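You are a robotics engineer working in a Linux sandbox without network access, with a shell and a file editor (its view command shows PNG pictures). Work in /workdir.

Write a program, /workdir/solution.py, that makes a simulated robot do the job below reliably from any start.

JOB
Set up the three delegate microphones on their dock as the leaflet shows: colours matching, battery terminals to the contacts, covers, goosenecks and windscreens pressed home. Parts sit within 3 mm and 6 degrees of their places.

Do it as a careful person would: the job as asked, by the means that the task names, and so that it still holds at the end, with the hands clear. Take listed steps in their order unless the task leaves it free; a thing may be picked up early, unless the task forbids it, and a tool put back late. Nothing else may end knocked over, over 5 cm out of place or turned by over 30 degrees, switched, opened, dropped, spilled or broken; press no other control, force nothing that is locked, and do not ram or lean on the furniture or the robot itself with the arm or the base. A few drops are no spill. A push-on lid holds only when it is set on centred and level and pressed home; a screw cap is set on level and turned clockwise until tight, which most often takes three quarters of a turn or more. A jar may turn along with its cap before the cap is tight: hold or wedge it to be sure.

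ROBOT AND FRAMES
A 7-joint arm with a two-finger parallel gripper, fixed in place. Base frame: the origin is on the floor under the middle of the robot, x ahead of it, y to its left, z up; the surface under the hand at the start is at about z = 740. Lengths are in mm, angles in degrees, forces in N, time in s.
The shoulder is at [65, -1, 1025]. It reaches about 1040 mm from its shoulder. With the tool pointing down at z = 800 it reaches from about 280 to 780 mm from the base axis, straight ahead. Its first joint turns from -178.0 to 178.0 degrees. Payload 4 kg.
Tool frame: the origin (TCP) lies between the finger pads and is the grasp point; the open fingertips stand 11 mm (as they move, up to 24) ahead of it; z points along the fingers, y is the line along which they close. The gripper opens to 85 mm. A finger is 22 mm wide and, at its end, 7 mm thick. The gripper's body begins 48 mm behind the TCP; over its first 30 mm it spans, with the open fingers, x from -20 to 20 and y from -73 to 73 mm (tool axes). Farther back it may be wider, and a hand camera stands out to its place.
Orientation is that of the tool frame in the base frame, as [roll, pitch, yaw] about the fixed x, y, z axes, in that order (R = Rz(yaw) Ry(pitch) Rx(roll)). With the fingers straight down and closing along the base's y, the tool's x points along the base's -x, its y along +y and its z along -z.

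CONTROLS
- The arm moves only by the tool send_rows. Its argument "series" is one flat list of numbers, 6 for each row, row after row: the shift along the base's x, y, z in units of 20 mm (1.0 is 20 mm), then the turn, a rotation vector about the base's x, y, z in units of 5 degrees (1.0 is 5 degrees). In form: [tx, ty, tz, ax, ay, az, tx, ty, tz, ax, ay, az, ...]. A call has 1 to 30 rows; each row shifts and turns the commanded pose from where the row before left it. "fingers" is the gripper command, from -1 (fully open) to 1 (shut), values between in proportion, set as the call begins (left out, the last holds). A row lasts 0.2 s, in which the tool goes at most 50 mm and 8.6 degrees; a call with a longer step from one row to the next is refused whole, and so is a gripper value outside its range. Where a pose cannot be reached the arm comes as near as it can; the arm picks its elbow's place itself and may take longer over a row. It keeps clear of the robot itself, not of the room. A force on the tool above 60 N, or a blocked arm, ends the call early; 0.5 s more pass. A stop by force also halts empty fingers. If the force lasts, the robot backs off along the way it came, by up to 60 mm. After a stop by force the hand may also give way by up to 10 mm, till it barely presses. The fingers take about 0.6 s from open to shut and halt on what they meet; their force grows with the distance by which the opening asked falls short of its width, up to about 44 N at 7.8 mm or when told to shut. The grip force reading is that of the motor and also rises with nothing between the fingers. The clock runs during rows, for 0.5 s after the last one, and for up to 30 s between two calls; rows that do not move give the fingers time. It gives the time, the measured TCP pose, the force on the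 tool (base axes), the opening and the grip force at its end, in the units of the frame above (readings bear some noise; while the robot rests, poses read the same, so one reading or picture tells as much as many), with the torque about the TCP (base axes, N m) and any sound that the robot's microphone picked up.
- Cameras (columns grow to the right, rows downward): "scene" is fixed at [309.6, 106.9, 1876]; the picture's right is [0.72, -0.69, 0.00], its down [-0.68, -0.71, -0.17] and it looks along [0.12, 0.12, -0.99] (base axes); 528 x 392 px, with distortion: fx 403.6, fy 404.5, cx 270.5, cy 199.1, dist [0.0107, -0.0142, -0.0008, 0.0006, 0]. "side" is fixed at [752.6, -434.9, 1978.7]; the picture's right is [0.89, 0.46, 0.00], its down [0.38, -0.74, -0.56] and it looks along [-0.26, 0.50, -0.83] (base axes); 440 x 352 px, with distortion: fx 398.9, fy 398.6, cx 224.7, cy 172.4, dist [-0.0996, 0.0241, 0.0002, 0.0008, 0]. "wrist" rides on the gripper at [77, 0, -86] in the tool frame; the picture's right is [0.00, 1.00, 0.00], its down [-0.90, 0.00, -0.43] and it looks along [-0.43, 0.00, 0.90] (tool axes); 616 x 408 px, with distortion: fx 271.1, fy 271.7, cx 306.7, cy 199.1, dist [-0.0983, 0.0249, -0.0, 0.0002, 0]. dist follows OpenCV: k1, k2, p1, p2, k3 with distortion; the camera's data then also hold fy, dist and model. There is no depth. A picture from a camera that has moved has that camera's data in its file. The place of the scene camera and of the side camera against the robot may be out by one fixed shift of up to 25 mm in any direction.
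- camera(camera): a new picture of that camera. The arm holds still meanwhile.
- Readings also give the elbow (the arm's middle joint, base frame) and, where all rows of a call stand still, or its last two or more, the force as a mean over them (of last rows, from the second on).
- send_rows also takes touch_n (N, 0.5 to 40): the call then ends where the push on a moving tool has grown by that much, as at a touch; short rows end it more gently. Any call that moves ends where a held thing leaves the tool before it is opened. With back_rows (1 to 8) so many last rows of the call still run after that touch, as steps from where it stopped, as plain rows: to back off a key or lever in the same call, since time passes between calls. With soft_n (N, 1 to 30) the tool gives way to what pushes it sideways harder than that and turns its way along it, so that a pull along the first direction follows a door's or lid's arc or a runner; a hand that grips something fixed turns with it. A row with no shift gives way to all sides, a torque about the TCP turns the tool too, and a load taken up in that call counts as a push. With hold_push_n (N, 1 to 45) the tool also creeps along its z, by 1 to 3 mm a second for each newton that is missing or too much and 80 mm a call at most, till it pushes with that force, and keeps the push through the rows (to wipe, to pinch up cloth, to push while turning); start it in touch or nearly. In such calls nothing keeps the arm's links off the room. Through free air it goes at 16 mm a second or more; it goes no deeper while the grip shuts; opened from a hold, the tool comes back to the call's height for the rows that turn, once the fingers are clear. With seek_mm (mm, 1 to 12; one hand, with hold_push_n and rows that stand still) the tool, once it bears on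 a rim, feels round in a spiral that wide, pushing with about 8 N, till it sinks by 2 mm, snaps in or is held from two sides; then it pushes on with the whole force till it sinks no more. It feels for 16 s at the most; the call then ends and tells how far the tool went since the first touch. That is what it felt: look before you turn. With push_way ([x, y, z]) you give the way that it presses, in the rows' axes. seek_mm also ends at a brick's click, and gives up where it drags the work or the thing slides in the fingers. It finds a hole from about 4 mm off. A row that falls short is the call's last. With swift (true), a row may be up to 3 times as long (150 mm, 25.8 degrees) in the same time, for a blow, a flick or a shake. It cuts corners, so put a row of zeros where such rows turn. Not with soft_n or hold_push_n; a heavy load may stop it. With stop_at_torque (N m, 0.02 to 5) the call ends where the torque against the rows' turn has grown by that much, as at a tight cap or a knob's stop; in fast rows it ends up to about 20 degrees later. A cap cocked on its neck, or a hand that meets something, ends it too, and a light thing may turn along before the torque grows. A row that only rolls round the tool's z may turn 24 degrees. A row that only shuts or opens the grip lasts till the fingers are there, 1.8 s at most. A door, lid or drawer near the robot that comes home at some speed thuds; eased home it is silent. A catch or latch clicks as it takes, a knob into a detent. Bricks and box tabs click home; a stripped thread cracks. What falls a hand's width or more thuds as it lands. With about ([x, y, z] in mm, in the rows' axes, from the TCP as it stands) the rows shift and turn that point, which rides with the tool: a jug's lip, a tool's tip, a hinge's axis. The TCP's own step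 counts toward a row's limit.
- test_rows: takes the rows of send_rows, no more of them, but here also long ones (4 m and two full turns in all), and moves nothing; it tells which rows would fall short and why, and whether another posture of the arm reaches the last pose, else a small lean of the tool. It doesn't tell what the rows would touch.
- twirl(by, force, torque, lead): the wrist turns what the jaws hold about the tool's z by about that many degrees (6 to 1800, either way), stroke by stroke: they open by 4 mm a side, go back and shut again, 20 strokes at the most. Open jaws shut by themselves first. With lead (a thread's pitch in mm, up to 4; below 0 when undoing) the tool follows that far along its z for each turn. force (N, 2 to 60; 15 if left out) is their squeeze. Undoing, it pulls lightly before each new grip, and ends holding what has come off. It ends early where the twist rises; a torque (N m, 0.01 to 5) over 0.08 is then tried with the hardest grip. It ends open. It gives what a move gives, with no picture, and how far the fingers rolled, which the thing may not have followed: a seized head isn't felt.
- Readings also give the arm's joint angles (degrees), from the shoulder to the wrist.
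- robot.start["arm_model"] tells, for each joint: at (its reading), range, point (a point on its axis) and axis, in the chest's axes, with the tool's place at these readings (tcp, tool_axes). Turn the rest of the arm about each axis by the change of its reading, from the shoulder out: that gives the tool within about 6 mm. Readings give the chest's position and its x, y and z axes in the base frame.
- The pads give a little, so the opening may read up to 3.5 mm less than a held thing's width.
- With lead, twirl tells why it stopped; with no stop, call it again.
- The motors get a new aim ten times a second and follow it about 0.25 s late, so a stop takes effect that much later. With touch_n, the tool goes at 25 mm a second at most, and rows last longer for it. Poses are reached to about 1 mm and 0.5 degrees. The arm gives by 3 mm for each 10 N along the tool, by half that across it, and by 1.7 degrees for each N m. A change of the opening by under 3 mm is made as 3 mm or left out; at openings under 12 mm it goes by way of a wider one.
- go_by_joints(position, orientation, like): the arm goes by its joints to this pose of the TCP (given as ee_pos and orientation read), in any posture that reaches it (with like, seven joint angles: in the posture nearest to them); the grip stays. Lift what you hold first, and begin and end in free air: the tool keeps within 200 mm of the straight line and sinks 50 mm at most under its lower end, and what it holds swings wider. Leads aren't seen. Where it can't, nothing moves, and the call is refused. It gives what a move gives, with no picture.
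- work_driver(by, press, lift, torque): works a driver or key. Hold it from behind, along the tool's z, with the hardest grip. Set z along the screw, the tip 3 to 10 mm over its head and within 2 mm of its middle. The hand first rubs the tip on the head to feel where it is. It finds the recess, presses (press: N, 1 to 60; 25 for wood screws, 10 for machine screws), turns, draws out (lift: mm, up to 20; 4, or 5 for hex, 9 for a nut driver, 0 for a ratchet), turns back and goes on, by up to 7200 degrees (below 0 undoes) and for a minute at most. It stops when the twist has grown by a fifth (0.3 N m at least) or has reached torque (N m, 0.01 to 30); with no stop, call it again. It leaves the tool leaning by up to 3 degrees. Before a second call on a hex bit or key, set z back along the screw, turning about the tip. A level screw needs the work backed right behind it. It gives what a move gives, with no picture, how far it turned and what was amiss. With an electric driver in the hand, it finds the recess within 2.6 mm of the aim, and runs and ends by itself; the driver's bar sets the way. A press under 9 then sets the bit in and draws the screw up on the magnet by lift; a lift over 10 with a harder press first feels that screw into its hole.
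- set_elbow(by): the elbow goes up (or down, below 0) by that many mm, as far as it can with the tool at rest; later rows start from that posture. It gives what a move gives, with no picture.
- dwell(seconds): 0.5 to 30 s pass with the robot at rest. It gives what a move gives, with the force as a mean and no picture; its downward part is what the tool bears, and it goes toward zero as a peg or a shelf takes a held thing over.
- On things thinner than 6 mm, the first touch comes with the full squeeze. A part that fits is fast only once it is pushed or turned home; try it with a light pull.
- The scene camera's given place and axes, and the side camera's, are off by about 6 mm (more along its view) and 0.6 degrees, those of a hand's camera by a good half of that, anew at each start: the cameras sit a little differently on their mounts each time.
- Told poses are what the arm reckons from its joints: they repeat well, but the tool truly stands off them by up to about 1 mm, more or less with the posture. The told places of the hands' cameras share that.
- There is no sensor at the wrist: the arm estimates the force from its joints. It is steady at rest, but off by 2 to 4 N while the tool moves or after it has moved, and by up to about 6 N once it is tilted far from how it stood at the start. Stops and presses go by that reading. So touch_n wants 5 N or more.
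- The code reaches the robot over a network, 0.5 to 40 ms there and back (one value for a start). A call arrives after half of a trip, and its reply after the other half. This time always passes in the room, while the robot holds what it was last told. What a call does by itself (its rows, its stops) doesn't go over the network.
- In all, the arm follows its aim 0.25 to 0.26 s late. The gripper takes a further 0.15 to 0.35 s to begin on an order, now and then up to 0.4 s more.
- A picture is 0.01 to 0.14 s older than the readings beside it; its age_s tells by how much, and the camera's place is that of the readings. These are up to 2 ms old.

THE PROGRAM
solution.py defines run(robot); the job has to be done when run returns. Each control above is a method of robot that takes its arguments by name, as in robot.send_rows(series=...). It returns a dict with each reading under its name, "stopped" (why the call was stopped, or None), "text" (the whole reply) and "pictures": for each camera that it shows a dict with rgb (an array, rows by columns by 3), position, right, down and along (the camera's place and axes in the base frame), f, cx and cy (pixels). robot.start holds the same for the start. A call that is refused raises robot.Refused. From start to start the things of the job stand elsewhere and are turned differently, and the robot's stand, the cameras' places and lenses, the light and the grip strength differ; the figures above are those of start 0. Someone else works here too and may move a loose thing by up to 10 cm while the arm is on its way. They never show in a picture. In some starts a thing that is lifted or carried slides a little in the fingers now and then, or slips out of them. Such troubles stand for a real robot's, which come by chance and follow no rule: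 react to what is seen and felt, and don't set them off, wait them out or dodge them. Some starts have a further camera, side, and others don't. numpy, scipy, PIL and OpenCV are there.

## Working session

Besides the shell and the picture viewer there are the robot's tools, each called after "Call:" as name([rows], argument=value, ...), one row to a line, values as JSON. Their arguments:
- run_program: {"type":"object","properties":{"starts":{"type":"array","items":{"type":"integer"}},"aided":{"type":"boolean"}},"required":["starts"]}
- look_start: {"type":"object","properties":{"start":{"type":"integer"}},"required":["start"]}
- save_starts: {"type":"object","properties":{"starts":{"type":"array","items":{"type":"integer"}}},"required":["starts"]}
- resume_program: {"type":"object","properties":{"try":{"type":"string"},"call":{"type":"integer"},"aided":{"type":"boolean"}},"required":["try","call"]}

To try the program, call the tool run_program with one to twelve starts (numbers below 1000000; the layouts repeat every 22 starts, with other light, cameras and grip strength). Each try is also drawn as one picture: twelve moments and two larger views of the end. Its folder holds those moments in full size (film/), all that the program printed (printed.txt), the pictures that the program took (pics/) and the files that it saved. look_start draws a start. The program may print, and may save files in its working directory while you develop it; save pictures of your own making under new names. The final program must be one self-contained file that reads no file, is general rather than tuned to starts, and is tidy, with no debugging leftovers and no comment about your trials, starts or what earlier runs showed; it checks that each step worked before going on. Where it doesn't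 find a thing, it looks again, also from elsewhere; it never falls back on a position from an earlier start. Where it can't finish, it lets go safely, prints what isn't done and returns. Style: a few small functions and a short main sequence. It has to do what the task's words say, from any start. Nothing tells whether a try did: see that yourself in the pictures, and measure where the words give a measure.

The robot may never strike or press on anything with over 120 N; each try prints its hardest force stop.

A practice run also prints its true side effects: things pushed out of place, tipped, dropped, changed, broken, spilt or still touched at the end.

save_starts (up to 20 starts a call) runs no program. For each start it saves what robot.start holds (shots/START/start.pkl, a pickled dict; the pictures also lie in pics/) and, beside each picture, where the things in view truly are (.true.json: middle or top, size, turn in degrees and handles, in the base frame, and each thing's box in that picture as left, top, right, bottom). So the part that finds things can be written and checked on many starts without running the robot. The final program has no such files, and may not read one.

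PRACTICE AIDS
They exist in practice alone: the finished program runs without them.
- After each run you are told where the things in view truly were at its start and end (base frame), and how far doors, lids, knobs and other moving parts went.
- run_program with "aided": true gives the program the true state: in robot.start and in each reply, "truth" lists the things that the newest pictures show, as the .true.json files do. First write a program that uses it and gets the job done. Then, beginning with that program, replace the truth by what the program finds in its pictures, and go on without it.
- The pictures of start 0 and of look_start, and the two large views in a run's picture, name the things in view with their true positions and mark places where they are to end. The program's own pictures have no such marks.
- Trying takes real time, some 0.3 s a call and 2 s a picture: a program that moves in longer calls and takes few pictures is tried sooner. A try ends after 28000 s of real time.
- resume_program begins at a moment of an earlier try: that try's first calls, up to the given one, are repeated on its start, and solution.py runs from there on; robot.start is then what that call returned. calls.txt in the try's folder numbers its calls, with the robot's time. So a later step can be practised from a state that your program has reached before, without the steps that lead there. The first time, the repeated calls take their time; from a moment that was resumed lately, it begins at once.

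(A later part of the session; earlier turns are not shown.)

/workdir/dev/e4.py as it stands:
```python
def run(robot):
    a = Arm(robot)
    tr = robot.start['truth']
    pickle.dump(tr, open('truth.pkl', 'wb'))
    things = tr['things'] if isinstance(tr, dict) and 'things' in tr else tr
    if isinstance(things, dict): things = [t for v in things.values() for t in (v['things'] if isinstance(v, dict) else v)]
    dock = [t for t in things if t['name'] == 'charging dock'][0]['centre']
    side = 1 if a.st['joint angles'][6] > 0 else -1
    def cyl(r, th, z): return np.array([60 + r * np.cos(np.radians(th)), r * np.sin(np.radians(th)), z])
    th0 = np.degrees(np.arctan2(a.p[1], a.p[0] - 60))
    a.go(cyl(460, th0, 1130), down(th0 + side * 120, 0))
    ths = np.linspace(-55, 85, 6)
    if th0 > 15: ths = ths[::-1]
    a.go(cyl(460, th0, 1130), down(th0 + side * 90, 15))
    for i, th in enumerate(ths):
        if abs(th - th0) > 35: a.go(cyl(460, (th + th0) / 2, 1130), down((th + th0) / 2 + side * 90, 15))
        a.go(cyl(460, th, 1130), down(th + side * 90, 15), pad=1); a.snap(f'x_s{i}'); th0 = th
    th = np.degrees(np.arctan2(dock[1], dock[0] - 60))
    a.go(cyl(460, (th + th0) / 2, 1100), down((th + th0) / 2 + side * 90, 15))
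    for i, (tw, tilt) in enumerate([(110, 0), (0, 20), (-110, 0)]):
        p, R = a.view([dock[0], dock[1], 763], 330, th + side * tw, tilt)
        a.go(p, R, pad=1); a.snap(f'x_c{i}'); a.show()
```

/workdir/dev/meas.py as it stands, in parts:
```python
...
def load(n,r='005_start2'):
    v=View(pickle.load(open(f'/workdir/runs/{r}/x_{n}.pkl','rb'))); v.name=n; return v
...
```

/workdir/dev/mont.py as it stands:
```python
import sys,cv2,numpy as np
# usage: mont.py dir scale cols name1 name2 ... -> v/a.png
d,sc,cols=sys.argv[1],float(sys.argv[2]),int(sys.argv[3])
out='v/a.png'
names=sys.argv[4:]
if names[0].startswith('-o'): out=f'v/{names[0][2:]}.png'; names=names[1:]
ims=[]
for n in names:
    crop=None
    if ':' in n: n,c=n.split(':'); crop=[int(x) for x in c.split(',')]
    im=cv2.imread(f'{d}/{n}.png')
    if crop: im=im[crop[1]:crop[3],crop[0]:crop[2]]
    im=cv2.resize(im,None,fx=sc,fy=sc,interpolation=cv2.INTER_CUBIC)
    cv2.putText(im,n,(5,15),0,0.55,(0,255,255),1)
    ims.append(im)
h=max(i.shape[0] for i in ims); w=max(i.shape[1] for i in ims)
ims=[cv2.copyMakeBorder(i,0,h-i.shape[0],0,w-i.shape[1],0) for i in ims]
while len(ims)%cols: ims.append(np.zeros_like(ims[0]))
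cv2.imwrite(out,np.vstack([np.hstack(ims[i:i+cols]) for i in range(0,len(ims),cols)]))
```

Call:
run_program(starts=[0,1,2,3,4,5,6,7,8,9,10], aided=true)

```text
start 0: the program ran to its end; ended at 28 s after 21 calls; force stops 0; side effects: none; picture: runs/007_start0/film.png
truly, at the start (base frame, mm): charging dock middle [497.0, 249.0, 751.0], turned -45.0 degrees; delegate unit middle [372.0, 449.0, 758.0], turned -47.0 degrees; block battery middle [466.0, 31.0, 749.0], turned -166.0 degrees; name plate middle [748.0, 16.0, 778.0], turned -45.0 degrees; delegate unit middle [261.0, 666.0, 758.0], turned -169.0 degrees; block battery middle [301.0, 228.0, 749.0], turned -62.0 degrees; name plate middle [652.0, 112.0, 778.0], turned -45.0 degrees; delegate unit middle [217.0, 475.0, 758.0], turned -29.0 degrees; block battery middle [345.0, 161.0, 749.0], turned 125.0 degrees; name plate middle [700.0, 64.0, 778.0], turned -45.0 degrees; battery cover middle [26.0, 444.0, 747.0], turned 54.0 degrees; gooseneck middle [745.0, 108.0, 837.0], turned 45.0 degrees; foam windscreen middle [633.0, 26.0, 753.0], turned -74.0 degrees; battery cover middle [221.0, 289.0, 747.0], turned 155.0 degrees; gooseneck middle [793.0, 60.0, 837.0], turned 45.0 degrees; foam windscreen middle [659.0, -65.0, 753.0], turned -119.0 degrees
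truly, at the end (base frame, mm): charging dock middle [497.0, 249.0, 751.0], turned -45.0 degrees; delegate unit middle [372.0, 449.0, 758.0], turned -47.0 degrees; block battery middle [466.0, 31.0, 749.0], turned -166.0 degrees; name plate middle [748.0, 16.0, 778.0], turned -45.0 degrees; delegate unit middle [261.0, 666.0, 758.0], turned -169.0 degrees; block battery middle [301.0, 228.0, 749.0], turned -62.0 degrees; name plate middle [652.0, 112.0, 778.0], turned -45.0 degrees; delegate unit middle [217.0, 475.0, 758.0], turned -29.0 degrees; block battery middle [345.0, 161.0, 749.0], turned 125.0 degrees; name plate middle [700.0, 64.0, 778.0], turned -45.0 degrees; battery cover middle [26.0, 444.0, 747.0], turned 54.0 degrees; gooseneck middle [745.0, 108.0, 837.0], turned 45.0 degrees; foam windscreen middle [633.0, 26.0, 753.0], turned -74.0 degrees; battery cover middle [221.0, 289.0, 747.0], turned 155.0 degrees; gooseneck middle [793.0, 60.0, 837.0], turned 45.0 degrees; foam windscreen middle [659.0, -65.0, 753.0], turned -119.0 degrees
 t 19.9 p [446.5, 291.3, 974.9] o [180.0, 0.1, 139.5] F [1.7, 1.3, -0.3] T [-0.14, 0.34, 0.0] w 85.1 0.0 q [46.5, 27.2, 14.8, 84.9, -7.0, 68.8, 108.8] stop None None
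 t 24.2 p [488.4, 244.5, 984.2] o [179.8, -20.0, 30.0] F [0.7, 0.6, 1.0] T [-0.09, 0.09, 0.19] w 85.1 0.0 q [60.8, 17.9, 40.7, 105.0, -20.2, 42.7, 19.0] stop None None
 t 27.7 p [507.5, 185.7, 974.9] o [-180.0, -0.3, -80.2] F [1.9, -1.8, 0.8] T [0.31, 0.38, 0.05] w 85.1 0.0 q [59.8, 38.6, 65.9, 85.8, -35.3, 78.5, -71.8] stop None None

start 1: the program ran to its end; ended at 28 s after 21 calls; force stops 0; side effects: none; picture: runs/007_start1/film.png
truly, at the start (base frame, mm): charging dock middle [518.0, 275.0, 751.0], turned -49.0 degrees; delegate unit middle [406.0, 482.0, 758.0], turned -46.0 degrees; block battery middle [530.0, -37.0, 749.0], turned 10.0 degrees; name plate middle [757.0, 16.0, 778.0], turned -52.0 degrees; delegate unit middle [238.0, 664.0, 758.0], turned -127.0 degrees; block battery middle [306.0, 280.0, 749.0], turned 68.0 degrees; name plate middle [672.0, 122.0, 778.0], turned -52.0 degrees; delegate unit middle [320.0, 518.0, 758.0], turned -42.0 degrees; block battery middle [509.0, 483.0, 749.0], turned 134.0 degrees; name plate middle [714.0, 69.0, 778.0], turned -52.0 degrees; battery cover middle [205.0, 553.0, 747.0], turned -1.0 degrees; gooseneck middle [764.0, 108.0, 837.0], turned 38.0 degrees; foam windscreen middle [596.0, 73.0, 753.0], turned -150.0 degrees; battery cover middle [194.0, 288.0, 747.0], turned 130.0 degrees; gooseneck middle [806.0, 55.0, 837.0], turned 38.0 degrees; foam windscreen middle [431.0, 146.0, 753.0], turned 74.0 degrees
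truly, at the end (base frame, mm): charging dock middle [518.0, 275.0, 751.0], turned -49.0 degrees; delegate unit middle [406.0, 482.0, 758.0], turned -46.0 degrees; block battery middle [530.0, -37.0, 749.0], turned 10.0 degrees; name plate middle [757.0, 16.0, 778.0], turned -52.0 degrees; delegate unit middle [238.0, 664.0, 758.0], turned -127.0 degrees; block battery middle [306.0, 280.0, 749.0], turned 68.0 degrees; name plate middle [672.0, 122.0, 778.0], turned -52.0 degrees; delegate unit middle [320.0, 518.0, 758.0], turned -42.0 degrees; block battery middle [509.0, 483.0, 749.0], turned 134.0 degrees; name plate middle [714.0, 69.0, 778.0], turned -52.0 degrees; battery cover middle [205.0, 553.0, 747.0], turned -1.0 degrees; gooseneck middle [764.0, 108.0, 837.0], turned 38.0 degrees; foam windscreen middle [596.0, 73.0, 753.0], turned -150.0 degrees; battery cover middle [194.0, 288.0, 747.0], turned 130.0 degrees; gooseneck middle [806.0, 55.0, 837.0], turned 38.0 degrees; foam windscreen middle [431.0, 146.0, 753.0], turned 74.0 degrees
 t 20.3 p [468.1, 317.0, 975.7] o [-179.9, 0.0, 140.8] F [-0.2, 0.8, -0.7] T [-0.02, -0.12, 0.15] w 85.1 0.0 q [44.8, 31.3, 11.9, 77.4, -6.4, 71.9, 108.2] stop None None
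 t 24.6 p [509.0, 269.7, 984.0] o [180.0, -20.0, 30.9] F [0.5, 0.3, -0.3] T [-0.29, -0.24, 0.1] w 85.1 0.0 q [58.5, 21.7, 38.1, 99.4, -21.9, 44.8, 19.3] stop None None
 t 28.1 p [529.8, 211.0, 975.3] o [179.9, -0.1, -79.2] F [0.4, 0.2, -2.2] T [-0.12, -0.07, 0.15] w 85.1 0.0 q [57.8, 42.2, 64.6, 78.9, -37.6, 82.0, -73.4] stop None None

start 2: the program ran to its end; ended at 30 s after 22 calls; force stops 0; side effects: none; picture: runs/007_start2/film.png
truly, at the start (base frame, mm): charging dock middle [505.0, 51.0, 751.0], turned -90.0 degrees; delegate unit middle [539.0, 264.0, 758.0], turned 89.0 degrees; block battery middle [639.0, 95.0, 749.0], turned -16.0 degrees; name plate middle [473.0, -282.0, 778.0], turned -90.0 degrees; delegate unit middle [475.0, 487.0, 758.0], turned 22.0 degrees; block battery middle [377.0, -226.0, 749.0], turned 173.0 degrees; name plate middle [474.0, -146.0, 778.0], turned -90.0 degrees; delegate unit middle [542.0, 351.0, 758.0], turned -91.0 degrees; block battery middle [368.0, 221.0, 749.0], turned 136.0 degrees; name plate middle [473.0, -214.0, 778.0], turned -90.0 degrees; battery cover middle [370.0, 480.0, 747.0], turned -24.0 degrees; gooseneck middle [536.0, -215.0, 837.0], turned 0.0 degrees; foam windscreen middle [640.0, -393.0, 753.0], turned -61.0 degrees; battery cover middle [280.0, 189.0, 747.0], turned 30.0 degrees; gooseneck middle [536.0, -283.0, 837.0], turned 0.0 degrees; foam windscreen middle [291.0, 109.0, 753.0], turned 139.0 degrees
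truly, at the end (base frame, mm): charging dock middle [505.0, 51.0, 751.0], turned -90.0 degrees; delegate unit middle [539.0, 264.0, 758.0], turned 89.0 degrees; block battery middle [639.0, 95.0, 749.0], turned -16.0 degrees; name plate middle [473.0, -282.0, 778.0], turned -90.0 degrees; delegate unit middle [475.0, 487.0, 758.0], turned 22.0 degrees; block battery middle [377.0, -226.0, 749.0], turned 173.0 degrees; name plate middle [474.0, -146.0, 778.0], turned -90.0 degrees; delegate unit middle [542.0, 351.0, 758.0], turned -91.0 degrees; block battery middle [368.0, 221.0, 749.0], turned 136.0 degrees; name plate middle [473.0, -214.0, 778.0], turned -90.0 degrees; battery cover middle [370.0, 480.0, 747.0], turned -24.0 degrees; gooseneck middle [536.0, -215.0, 837.0], turned 0.0 degrees; foam windscreen middle [640.0, -393.0, 753.0], turned -61.0 degrees; battery cover middle [280.0, 189.0, 747.0], turned 30.0 degrees; gooseneck middle [536.0, -283.0, 837.0], turned 0.0 degrees; foam windscreen middle [291.0, 109.0, 753.0], turned 139.0 degrees
 t 22.5 p [475.6, 109.1, 974.8] o [180.0, -0.4, 116.4] F [-1.0, -0.1, 1.4] T [-0.02, -0.16, 0.15] w 85.3 0.0 q [-5.4, 23.0, -27.8, 94.3, 11.1, 65.5, 91.2] stop None None
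 t 26.1 p [494.4, 49.6, 984.8] o [180.0, -19.8, 6.6] F [-0.3, 2.1, 0.2] T [-0.39, 0.12, -0.13] w 85.3 0.1 q [0.7, 9.0, -6.4, 112.5, 1.8, 38.7, -1.5] stop None None
 t 29.7 p [490.2, -11.7, 975.1] o [179.8, -0.1, -103.4] F [-1.2, 2.1, 0.7] T [-0.41, -0.15, 0.09] w 85.3 0.0 q [9.4, 20.6, 15.3, 95.3, -5.8, 65.2, -96.0] stop None None

start 3: the program ran to its end; ended at 29 s after 21 calls; force stops 0; side effects: none; picture: runs/007_start3/film.png
truly, at the start (base frame, mm): charging dock middle [461.0, -88.0, 751.0], turned -79.0 degrees; delegate unit middle [534.0, 124.0, 758.0], turned -85.0 degrees; block battery middle [306.0, -26.0, 749.0], turned 149.0 degrees; name plate middle [573.0, -494.0, 778.0], turned -68.0 degrees; delegate unit middle [598.0, 393.0, 758.0], turned -63.0 degrees; block battery middle [618.0, -23.0, 749.0], turned -49.0 degrees; name plate middle [522.0, -368.0, 778.0], turned -68.0 degrees; delegate unit middle [602.0, 236.0, 758.0], turned -65.0 degrees; block battery middle [306.0, 179.0, 749.0], turned 133.0 degrees; name plate middle [547.0, -431.0, 778.0], turned -68.0 degrees; battery cover middle [442.0, 352.0, 747.0], turned 2.0 degrees; gooseneck middle [606.0, -407.0, 837.0], turned 22.0 degrees; foam windscreen middle [329.0, -324.0, 753.0], turned 142.0 degrees; battery cover middle [340.0, 342.0, 747.0], turned -104.0 degrees; gooseneck middle [632.0, -470.0, 837.0], turned 22.0 degrees; foam windscreen middle [417.0, -326.0, 753.0], turned 164.0 degrees
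truly, at the end (base frame, mm): charging dock middle [461.0, -88.0, 751.0], turned -79.0 degrees; delegate unit middle [534.0, 124.0, 758.0], turned -85.0 degrees; block battery middle [306.0, -26.0, 749.0], turned 149.0 degrees; name plate middle [573.0, -494.0, 778.0], turned -68.0 degrees; delegate unit middle [598.0, 393.0, 758.0], turned -63.0 degrees; block battery middle [618.0, -23.0, 749.0], turned -49.0 degrees; name plate middle [522.0, -368.0, 778.0], turned -68.0 degrees; delegate unit middle [602.0, 236.0, 758.0], turned -65.0 degrees; block battery middle [306.0, 179.0, 749.0], turned 133.0 degrees; name plate middle [547.0, -431.0, 778.0], turned -68.0 degrees; battery cover middle [442.0, 352.0, 747.0], turned 2.0 degrees; gooseneck middle [606.0, -407.0, 837.0], turned 22.0 degrees; foam windscreen middle [329.0, -324.0, 753.0], turned 142.0 degrees; battery cover middle [340.0, 342.0, 747.0], turned -104.0 degrees; gooseneck middle [632.0, -470.0, 837.0], turned 22.0 degrees; foam windscreen middle [417.0, -326.0, 753.0], turned 164.0 degrees
 t 21.2 p [427.0, -142.9, 975.2] o [-179.9, 0.0, -122.7] F [-1.3, 0.8, -0.3] T [-0.17, -0.11, 0.06] w 85.2 0.0 q [-19.0, 15.7, 3.2, 101.7, -1.0, 62.5, -100.2] stop None None
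 t 24.8 p [449.9, -85.4, 985.6] o [179.9, -20.0, -12.2] F [-1.0, -0.6, -0.2] T [0.19, -0.18, -0.04] w 85.2 0.1 q [-23.8, 4.2, -11.9, 118.3, 1.6, 37.6, -1.2] stop None None
 t 28.5 p [453.0, -23.5, 974.2] o [179.9, 0.0, 97.4] F [1.3, -1.2, -0.1] T [0.13, 0.29, 0.22] w 85.2 0.1 q [-27.0, 18.7, -30.8, 101.0, 10.6, 63.2, 90.2] stop None None

start 4: the program ran to its end; ended at 31 s after 22 calls; force stops 0; side effects: none; picture: runs/007_start4/film.png
truly, at the start (base frame, mm): charging dock middle [515.0, -111.0, 751.0], turned -84.0 degrees; delegate unit middle [479.0, 121.0, 758.0], turned -98.0 degrees; block battery middle [333.0, -213.0, 749.0], turned 67.0 degrees; name plate middle [528.0, -480.0, 778.0], turned -109.0 degrees; delegate unit middle [702.0, 245.0, 758.0], turned -81.0 degrees; block battery middle [335.0, -90.0, 749.0], turned 173.0 degrees; name plate middle [573.0, -352.0, 778.0], turned -109.0 degrees; delegate unit middle [513.0, 246.0, 758.0], turned -76.0 degrees; block battery middle [377.0, -359.0, 749.0], turned -72.0 degrees; name plate middle [550.0, -416.0, 778.0], turned -109.0 degrees; battery cover middle [357.0, 290.0, 747.0], turned 57.0 degrees; gooseneck middle [610.0, -437.0, 837.0], turned -19.0 degrees; foam windscreen middle [317.0, -317.0, 753.0], turned -172.0 degrees; battery cover middle [349.0, 168.0, 747.0], turned 89.0 degrees; gooseneck middle [587.0, -501.0, 837.0], turned -19.0 degrees; foam windscreen middle [270.0, -120.0, 753.0], turned 121.0 degrees
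truly, at the end (base frame, mm): charging dock middle [515.0, -111.0, 751.0], turned -84.0 degrees; delegate unit middle [479.0, 121.0, 758.0], turned -98.0 degrees; block battery middle [333.0, -213.0, 749.0], turned 67.0 degrees; name plate middle [528.0, -480.0, 778.0], turned -109.0 degrees; delegate unit middle [702.0, 245.0, 758.0], turned -81.0 degrees; block battery middle [335.0, -90.0, 749.0], turned 173.0 degrees; name plate middle [573.0, -352.0, 778.0], turned -109.0 degrees; delegate unit middle [513.0, 246.0, 758.0], turned -76.0 degrees; block battery middle [377.0, -359.0, 749.0], turned -72.0 degrees; name plate middle [550.0, -416.0, 778.0], turned -109.0 degrees; battery cover middle [357.0, 290.0, 747.0], turned 57.0 degrees; gooseneck middle [610.0, -437.0, 837.0], turned -19.0 degrees; foam windscreen middle [317.0, -317.0, 753.0], turned -172.0 degrees; battery cover middle [349.0, 168.0, 747.0], turned 89.0 degrees; gooseneck middle [587.0, -501.0, 837.0], turned -19.0 degrees; foam windscreen middle [270.0, -120.0, 753.0], turned 121.0 degrees
 t 23.3 p [478.9, -165.9, 974.3] o [179.7, -0.1, -124.1] F [-1.0, 0.6, -0.1] T [0.02, -0.12, -0.06] w 85.1 0.1 q [3.8, 25.6, 37.8, 91.9, -16.5, 68.4, -86.7] stop None None
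 t 27.6 p [505.5, -108.2, 984.7] o [179.8, -20.1, -13.6] F [-1.0, -1.1, 0.1] T [0.25, -0.02, 0.01] w 85.1 0.1 q [-2.5, 11.2, 13.4, 110.1, -4.7, 38.9, 4.7] stop None None
 t 31.1 p [508.1, -46.2, 974.5] o [-179.9, 0.2, 96.3] F [-2.8, -0.5, -0.8] T [0.11, -0.56, 0.05] w 85.1 0.0 q [-12.6, 23.4, -9.7, 90.9, 4.4, 66.1, 98.3] stop None None

start 5: the program ran to its end; ended at 30 s after 21 calls; force stops 0; side effects: none; picture: runs/007_start5/film.png
truly, at the start (base frame, mm): charging dock middle [398.0, 367.0, 751.0], turned 41.0 degrees; delegate unit middle [331.0, 566.0, 758.0], turned -51.0 degrees; block battery middle [353.0, 145.0, 749.0], turned -115.0 degrees; name plate middle [613.0, 125.0, 778.0], turned -28.0 degrees; delegate unit middle [108.0, 753.0, 758.0], turned -163.0 degrees; block battery middle [191.0, 402.0, 749.0], turned -147.0 degrees; name plate middle [493.0, 189.0, 778.0], turned -28.0 degrees; delegate unit middle [228.0, 645.0, 758.0], turned -59.0 degrees; block battery middle [242.0, 246.0, 749.0], turned -162.0 degrees; name plate middle [553.0, 157.0, 778.0], turned -28.0 degrees; battery cover middle [2.0, 489.0, 747.0], turned 135.0 degrees; gooseneck middle [583.0, 213.0, 837.0], turned 62.0 degrees; foam windscreen middle [480.0, 79.0, 753.0], turned -59.0 degrees; battery cover middle [101.0, 397.0, 747.0], turned -158.0 degrees; gooseneck middle [643.0, 181.0, 837.0], turned 62.0 degrees; foam windscreen middle [517.0, 21.0, 753.0], turned 139.0 degrees
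truly, at the end (base frame, mm): charging dock middle [398.0, 367.0, 751.0], turned 41.0 degrees; delegate unit middle [331.0, 566.0, 758.0], turned -51.0 degrees; block battery middle [353.0, 145.0, 749.0], turned -115.0 degrees; name plate middle [613.0, 125.0, 778.0], turned -28.0 degrees; delegate unit middle [108.0, 753.0, 758.0], turned -163.0 degrees; block battery middle [191.0, 402.0, 749.0], turned -147.0 degrees; name plate middle [493.0, 189.0, 778.0], turned -28.0 degrees; delegate unit middle [228.0, 645.0, 758.0], turned -59.0 degrees; block battery middle [242.0, 246.0, 749.0], turned -162.0 degrees; name plate middle [553.0, 157.0, 778.0], turned -28.0 degrees; battery cover middle [2.0, 489.0, 747.0], turned 135.0 degrees; gooseneck middle [583.0, 213.0, 837.0], turned 62.0 degrees; foam windscreen middle [480.0, 79.0, 753.0], turned -59.0 degrees; battery cover middle [101.0, 397.0, 747.0], turned -158.0 degrees; gooseneck middle [643.0, 181.0, 837.0], turned 62.0 degrees; foam windscreen middle [517.0, 21.0, 753.0], turned 139.0 degrees
 t 22.6 p [338.2, 392.0, 975.2] o [179.9, -0.1, 157.2] F [0.0, -0.6, 1.3] T [0.12, 0.01, -0.05] w 85.3 0.1 q [55.8, 26.6, 2.2, 85.2, -1.1, 68.3, 103.7] stop None None
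 t 26.1 p [390.3, 358.2, 985.2] o [179.9, -20.4, 47.7] F [-0.6, 1.5, 0.7] T [-0.36, 0.04, -0.15] w 85.3 0.0 q [69.0, 15.3, 27.7, 105.9, -13.0, 40.7, 12.6] stop None None
 t 29.8 p [428.1, 309.7, 975.1] o [180.0, 0.2, -62.6] F [-1.3, 0.1, 1.2] T [-0.03, -0.25, -0.04] w 85.3 0.0 q [72.1, 33.3, 53.4, 86.4, -27.5, 74.1, -78.2] stop None None

start 6: the program ran to its end; ended at 30 s after 22 calls; force stops 0; side effects: none; picture: runs/007_start6/film.png
truly, at the start (base frame, mm): charging dock middle [470.0, 330.0, 751.0], turned -49.0 degrees; delegate unit middle [300.0, 522.0, 758.0], turned -59.0 degrees; block battery middle [420.0, 140.0, 749.0], turned 105.0 degrees; name plate middle [761.0, 58.0, 778.0], turned -42.0 degrees; delegate unit middle [75.0, 513.0, 758.0], turned -1.0 degrees; block battery middle [566.0, 145.0, 749.0], turned -149.0 degrees; name plate middle [660.0, 149.0, 778.0], turned -42.0 degrees; delegate unit middle [172.0, 636.0, 758.0], turned -92.0 degrees; block battery middle [663.0, 340.0, 749.0], turned 137.0 degrees; name plate middle [710.0, 104.0, 778.0], turned -42.0 degrees; battery cover middle [451.0, 600.0, 747.0], turned 80.0 degrees; gooseneck middle [752.0, 151.0, 837.0], turned 48.0 degrees; foam windscreen middle [576.0, 33.0, 753.0], turned -86.0 degrees; battery cover middle [166.0, 429.0, 747.0], turned -69.0 degrees; gooseneck middle [803.0, 105.0, 837.0], turned 48.0 degrees; foam windscreen middle [360.0, 181.0, 753.0], turned -163.0 degrees
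truly, at the end (base frame, mm): charging dock middle [470.0, 330.0, 751.0], turned -49.0 degrees; delegate unit middle [300.0, 522.0, 758.0], turned -59.0 degrees; block battery middle [420.0, 140.0, 749.0], turned 105.0 degrees; name plate middle [761.0, 58.0, 778.0], turned -42.0 degrees; delegate unit middle [75.0, 513.0, 758.0], turned -1.0 degrees; block battery middle [566.0, 145.0, 749.0], turned -149.0 degrees; name plate middle [660.0, 149.0, 778.0], turned -42.0 degrees; delegate unit middle [172.0, 636.0, 758.0], turned -92.0 degrees; block battery middle [663.0, 340.0, 749.0], turned 137.0 degrees; name plate middle [710.0, 104.0, 778.0], turned -42.0 degrees; battery cover middle [451.0, 600.0, 747.0], turned 80.0 degrees; gooseneck middle [752.0, 151.0, 837.0], turned 48.0 degrees; foam windscreen middle [576.0, 33.0, 753.0], turned -86.0 degrees; battery cover middle [166.0, 429.0, 747.0], turned -69.0 degrees; gooseneck middle [803.0, 105.0, 837.0], turned 48.0 degrees; foam windscreen middle [360.0, 181.0, 753.0], turned -163.0 degrees
 t 23.4 p [412.8, 364.0, 975.9] o [-180.0, -0.1, 148.9] F [0.6, -0.3, 0.1] T [0.18, 0.21, 0.11] w 85.2 0.0 q [20.0, 37.8, -46.8, 78.0, 27.4, 75.7, 81.6] stop None None
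 t 26.9 p [460.7, 323.4, 984.6] o [-179.9, -20.2, 38.8] F [-0.7, 0.0, 0.2] T [-0.06, 0.01, 0.23] w 85.2 0.0 q [22.7, 19.8, -21.4, 99.5, 12.0, 42.2, -10.4] stop None None
 t 30.4 p [491.3, 268.3, 974.2] o [179.8, 0.0, -71.2] F [0.3, 1.1, 1.8] T [-0.14, 0.26, 0.05] w 85.2 0.0 q [35.5, 30.2, 6.2, 79.3, -3.4, 70.9, -100.2] stop None None

start 7: the program ran to its end; ended at 28 s after 21 calls; force stops 0; side effects: none; picture: runs/007_start7/film.png
truly, at the start (base frame, mm): charging dock middle [540.0, -203.0, 751.0], turned -100.0 degrees; delegate unit middle [525.0, 11.0, 758.0], turned -96.0 degrees; block battery middle [336.0, -429.0, 749.0], turned 78.0 degrees; name plate middle [466.0, -568.0, 778.0], turned -91.0 degrees; delegate unit middle [694.0, 173.0, 758.0], turned -116.0 degrees; block battery middle [368.0, -276.0, 749.0], turned 2.0 degrees; name plate middle [469.0, -432.0, 778.0], turned -91.0 degrees; delegate unit middle [528.0, 115.0, 758.0], turned -95.0 degrees; block battery middle [295.0, -370.0, 749.0], turned 79.0 degrees; name plate middle [468.0, -500.0, 778.0], turned -91.0 degrees; battery cover middle [288.0, 96.0, 747.0], turned -73.0 degrees; gooseneck middle [531.0, -502.0, 837.0], turned -1.0 degrees; foam windscreen middle [323.0, -525.0, 753.0], turned 97.0 degrees; battery cover middle [344.0, 242.0, 747.0], turned -70.0 degrees; gooseneck middle [529.0, -570.0, 837.0], turned -1.0 degrees; foam windscreen middle [320.0, -613.0, 753.0], turned -58.0 degrees
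truly, at the end (base frame, mm): charging dock middle [540.0, -203.0, 751.0], turned -100.0 degrees; delegate unit middle [525.0, 11.0, 758.0], turned -96.0 degrees; block battery middle [336.0, -429.0, 749.0], turned 78.0 degrees; name plate middle [466.0, -568.0, 778.0], turned -91.0 degrees; delegate unit middle [694.0, 173.0, 758.0], turned -116.0 degrees; block battery middle [368.0, -276.0, 749.0], turned 2.0 degrees; name plate middle [469.0, -432.0, 778.0], turned -91.0 degrees; delegate unit middle [528.0, 115.0, 758.0], turned -95.0 degrees; block battery middle [295.0, -370.0, 749.0], turned 79.0 degrees; name plate middle [468.0, -500.0, 778.0], turned -91.0 degrees; battery cover middle [288.0, 96.0, 747.0], turned -73.0 degrees; gooseneck middle [531.0, -502.0, 837.0], turned -1.0 degrees; foam windscreen middle [323.0, -525.0, 753.0], turned 97.0 degrees; battery cover middle [344.0, 242.0, 747.0], turned -70.0 degrees; gooseneck middle [529.0, -570.0, 837.0], turned -1.0 degrees; foam windscreen middle [320.0, -613.0, 753.0], turned -58.0 degrees
 t 20.5 p [494.7, -250.5, 975.1] o [-179.7, 0.2, -133.0] F [0.0, 1.4, 0.7] T [-0.19, -0.02, 0.04] w 85.3 0.1 q [-35.7, 29.6, -9.0, 80.7, 4.6, 69.7, -106.6] stop None None
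 t 24.1 p [530.0, -199.2, 985.2] o [179.9, -20.5, -22.8] F [-0.4, -0.8, 0.8] T [0.17, -0.17, 0.04] w 85.3 0.1 q [-50.1, 21.7, -36.7, 100.3, 21.5, 43.2, -18.5] stop None None
 t 27.7 p [544.1, -137.2, 975.6] o [-179.9, 0.4, 87.1] F [-0.5, 0.4, -0.2] T [-0.11, -0.01, 0.07] w 85.3 0.2 q [-47.7, 43.4, -62.6, 78.8, 38.6, 80.5, 72.7] stop None None

start 8: the program ran to its end; ended at 30 s after 22 calls; force stops 0; side effects: none; picture: runs/007_start8/film.png
truly, at the start (base frame, mm): charging dock middle [519.0, 283.0, 751.0], turned -39.0 degrees; delegate unit middle [424.0, 496.0, 758.0], turned -46.0 degrees; block battery middle [478.0, 82.0, 749.0], turned 173.0 degrees; name plate middle [725.0, -23.0, 778.0], turned -59.0 degrees; delegate unit middle [199.0, 600.0, 758.0], turned -85.0 degrees; block battery middle [236.0, 363.0, 749.0], turned 163.0 degrees; name plate middle [655.0, 94.0, 778.0], turned -59.0 degrees; delegate unit middle [298.0, 491.0, 758.0], turned 137.0 degrees; block battery middle [546.0, 43.0, 749.0], turned -118.0 degrees; name plate middle [690.0, 35.0, 778.0], turned -59.0 degrees; battery cover middle [160.0, 426.0, 747.0], turned 151.0 degrees; gooseneck middle [744.0, 68.0, 837.0], turned 31.0 degrees; foam windscreen middle [677.0, -151.0, 753.0], turned -74.0 degrees; battery cover middle [156.0, 302.0, 747.0], turned -39.0 degrees; gooseneck middle [779.0, 9.0, 837.0], turned 31.0 degrees; foam windscreen middle [782.0, 175.0, 753.0], turned -110.0 degrees
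truly, at the end (base frame, mm): charging dock middle [519.0, 283.0, 751.0], turned -39.0 degrees; delegate unit middle [424.0, 496.0, 758.0], turned -46.0 degrees; block battery middle [478.0, 82.0, 749.0], turned 173.0 degrees; name plate middle [725.0, -23.0, 778.0], turned -59.0 degrees; delegate unit middle [199.0, 600.0, 758.0], turned -85.0 degrees; block battery middle [236.0, 363.0, 749.0], turned 163.0 degrees; name plate middle [655.0, 94.0, 778.0], turned -59.0 degrees; delegate unit middle [298.0, 491.0, 758.0], turned 137.0 degrees; block battery middle [546.0, 43.0, 749.0], turned -118.0 degrees; name plate middle [690.0, 35.0, 778.0], turned -59.0 degrees; battery cover middle [160.0, 426.0, 747.0], turned 151.0 degrees; gooseneck middle [744.0, 68.0, 837.0], turned 31.0 degrees; foam windscreen middle [677.0, -151.0, 753.0], turned -74.0 degrees; battery cover middle [156.0, 302.0, 747.0], turned -39.0 degrees; gooseneck middle [779.0, 9.0, 837.0], turned 31.0 degrees; foam windscreen middle [782.0, 175.0, 753.0], turned -110.0 degrees
 t 21.8 p [532.0, 218.9, 974.4] o [179.8, -0.1, -78.3] F [-0.5, 1.4, -0.1] T [-0.18, -0.01, -0.1] w 85.2 0.1 q [31.6, 32.0, 11.6, 76.5, -6.4, 72.4, -98.0] stop None None
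 t 26.2 p [510.1, 276.6, 984.6] o [-179.9, -19.9, 31.4] F [-0.6, -0.5, -1.2] T [0.09, -0.16, -0.02] w 85.2 0.1 q [20.5, 20.9, -14.8, 97.0, 8.6, 43.0, -7.4] stop None None
 t 29.8 p [467.9, 323.1, 974.5] o [179.8, 0.1, 141.5] F [1.3, -1.1, -1.0] T [0.1, 0.27, 0.02] w 85.2 0.1 q [16.2, 37.7, -40.6, 75.6, 24.4, 75.3, 84.7] stop None None

start 9: the program ran to its end; ended at 31 s after 22 calls; force stops 0; side effects: none; picture: runs/007_start9/film.png
truly, at the start (base frame, mm): charging dock middle [528.0, 276.0, 751.0], turned -49.0 degrees; delegate unit middle [390.0, 425.0, 758.0], turned 131.0 degrees; block battery middle [592.0, 44.0, 749.0], turned -174.0 degrees; name plate middle [739.0, -5.0, 778.0], turned -50.0 degrees; delegate unit middle [113.0, 603.0, 758.0], turned -164.0 degrees; block battery middle [384.0, 208.0, 749.0], turned -97.0 degrees; name plate middle [653.0, 100.0, 778.0], turned -50.0 degrees; delegate unit middle [401.0, 626.0, 758.0], turned -33.0 degrees; block battery middle [192.0, 355.0, 749.0], turned 108.0 degrees; name plate middle [696.0, 47.0, 778.0], turned -50.0 degrees; battery cover middle [310.0, 269.0, 747.0], turned -54.0 degrees; gooseneck middle [745.0, 88.0, 837.0], turned 40.0 degrees; foam windscreen middle [479.0, 36.0, 753.0], turned -6.0 degrees; battery cover middle [206.0, 255.0, 747.0], turned 32.0 degrees; gooseneck middle [788.0, 35.0, 837.0], turned 40.0 degrees; foam windscreen middle [946.0, 168.0, 753.0], turned -75.0 degrees
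truly, at the end (base frame, mm): charging dock middle [528.0, 276.0, 751.0], turned -49.0 degrees; delegate unit middle [390.0, 425.0, 758.0], turned 131.0 degrees; block battery middle [592.0, 44.0, 749.0], turned -174.0 degrees; name plate middle [739.0, -5.0, 778.0], turned -50.0 degrees; delegate unit middle [113.0, 603.0, 758.0], turned -164.0 degrees; block battery middle [384.0, 208.0, 749.0], turned -97.0 degrees; name plate middle [653.0, 100.0, 778.0], turned -50.0 degrees; delegate unit middle [401.0, 626.0, 758.0], turned -33.0 degrees; block battery middle [192.0, 355.0, 749.0], turned 108.0 degrees; name plate middle [696.0, 47.0, 778.0], turned -50.0 degrees; battery cover middle [310.0, 269.0, 747.0], turned -54.0 degrees; gooseneck middle [745.0, 88.0, 837.0], turned 40.0 degrees; foam windscreen middle [479.0, 36.0, 753.0], turned -6.0 degrees; battery cover middle [206.0, 255.0, 747.0], turned 32.0 degrees; gooseneck middle [788.0, 35.0, 837.0], turned 40.0 degrees; foam windscreen middle [946.0, 168.0, 753.0], turned -75.0 degrees
 t 23.6 p [477.9, 317.2, 974.1] o [179.8, 0.0, 140.6] F [0.0, 0.4, -0.2] T [-0.15, -0.17, 0.11] w 85.1 0.1 q [16.3, 37.5, -38.3, 74.8, 23.0, 75.1, 86.2] stop None None
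 t 27.2 p [518.7, 269.2, 984.8] o [-179.7, -19.9, 30.4] F [-0.6, 0.0, -2.2] T [0.05, -0.2, -0.12] w 85.1 0.1 q [21.3, 21.1, -12.1, 96.4, 6.6, 43.1, -5.4] stop None None
 t 30.7 p [539.6, 211.7, 974.8] o [179.8, 0.1, -79.7] F [-1.0, -0.3, -1.1] T [-0.19, 0.07, 0.04] w 85.1 0.0 q [32.4, 32.7, 15.3, 75.7, -8.8, 73.0, -96.5] stop None None

start 10: the program ran to its end; ended at 32 s after 22 calls; force stops 0; side effects: none; picture: runs/007_start10/film.png
truly, at the start (base frame, mm): charging dock middle [543.0, -147.0, 751.0], turned 92.0 degrees; delegate unit middle [586.0, 83.0, 758.0], turned -103.0 degrees; block battery middle [368.0, -509.0, 749.0], turned -106.0 degrees; name plate middle [477.0, -505.0, 778.0], turned -93.0 degrees; delegate unit middle [720.0, 301.0, 758.0], turned -105.0 degrees; block battery middle [384.0, -434.0, 749.0], turned -55.0 degrees; name plate middle [485.0, -370.0, 778.0], turned -93.0 degrees; delegate unit middle [546.0, 243.0, 758.0], turned -118.0 degrees; block battery middle [382.0, -299.0, 749.0], turned 78.0 degrees; name plate middle [481.0, -437.0, 778.0], turned -93.0 degrees; battery cover middle [416.0, 198.0, 747.0], turned -153.0 degrees; gooseneck middle [543.0, -441.0, 837.0], turned -3.0 degrees; foam windscreen middle [633.0, -444.0, 753.0], turned 2.0 degrees; battery cover middle [314.0, 155.0, 747.0], turned -137.0 degrees; gooseneck middle [539.0, -509.0, 837.0], turned -3.0 degrees; foam windscreen middle [352.0, -204.0, 753.0], turned 13.0 degrees
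truly, at the end (base frame, mm): charging dock middle [543.0, -147.0, 751.0], turned 92.0 degrees; delegate unit middle [586.0, 83.0, 758.0], turned -103.0 degrees; block battery middle [368.0, -509.0, 749.0], turned -106.0 degrees; name plate middle [477.0, -505.0, 778.0], turned -93.0 degrees; delegate unit middle [720.0, 301.0, 758.0], turned -105.0 degrees; block battery middle [384.0, -434.0, 749.0], turned -55.0 degrees; name plate middle [485.0, -370.0, 778.0], turned -93.0 degrees; delegate unit middle [546.0, 243.0, 758.0], turned -118.0 degrees; block battery middle [382.0, -299.0, 749.0], turned 78.0 degrees; name plate middle [481.0, -437.0, 778.0], turned -93.0 degrees; battery cover middle [416.0, 198.0, 747.0], turned -153.0 degrees; gooseneck middle [543.0, -441.0, 837.0], turned -3.0 degrees; foam windscreen middle [633.0, -444.0, 753.0], turned 2.0 degrees; battery cover middle [314.0, 155.0, 747.0], turned -137.0 degrees; gooseneck middle [539.0, -509.0, 837.0], turned -3.0 degrees; foam windscreen middle [352.0, -204.0, 753.0], turned 13.0 degrees
 t 23.5 p [505.1, -199.1, 974.8] o [-179.8, -0.1, -127.1] F [3.4, 0.8, 1.6] T [-0.26, 0.33, 0.04] w 85.2 0.1 q [-2.5, 29.6, 34.6, 84.8, -17.2, 70.8, -87.9] stop None None
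 t 27.9 p [532.0, -143.4, 984.4] o [180.0, -20.0, -17.1] F [0.4, 0.6, -1.4] T [-0.29, -0.06, -0.15] w 85.2 0.1 q [-10.3, 15.6, 8.6, 104.1, -4.1, 40.6, 3.7] stop None None
 t 31.5 p [539.8, -82.1, 973.8] o [-179.8, -0.1, 93.2] F [1.8, 0.4, 1.2] T [-0.04, 0.18, 0.11] w 85.2 0.0 q [-20.2, 28.8, -16.5, 83.2, 8.4, 69.4, 95.9] stop None None
```

```bash
ls /workdir/runs
```

```text
003_start5
004_start2
005_start2
006_start2
007_start0
007_start1
007_start10
007_start2
007_start3
007_start4
007_start5
007_start6
007_start7
007_start8
007_start9
```

```bash
cd /workdir; sed -i 's/; a.show()$//' dev/e4.py; cat dev/base0.py dev/e4.py > solution.py; python3 dev/mont.py runs/007_start9 0.85 3 x_s{0,1,2,3,4,5} x_c{0,1,2}; python3 -c "
import pickle; t=pickle.load(open('runs/007_start9/truth.pkl','rb')); print(type(t)); print(str(t)[:600])"
```

```text
<class 'list'>
[{'name': 'charging dock', 'centre': [528.0, 276.0, 751.0], 'size': [290.0, 175.0, 23.0], 'yaw': -49.0, 'tilt': 0, 'foot_top_z': [740.0, 763.0]}, {'name': 'delegate unit', 'centre': [390.0, 425.0, 758.0], 'size': [58.0, 140.0, 36.0], 'yaw': 131.0, 'tilt': 0, 'foot_top_z': [740.0, 776.0]}, {'name': 'block battery', 'centre': [592.0, 44.0, 749.0], 'size': [26.0, 48.0, 18.0], 'yaw': -174.0, 'tilt': 0, 'foot_top_z': [740.0, 757.0]}, {'name': 'name plate', 'centre': [739.0, -5.0, 778.0], 'size': [48.0, 3.0, 44.0], 'yaw': -50.0, 'tilt': 0, 'foot_top_z': [756.0, 800.0]}, {'name': 'delegate unit', 'ce
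```

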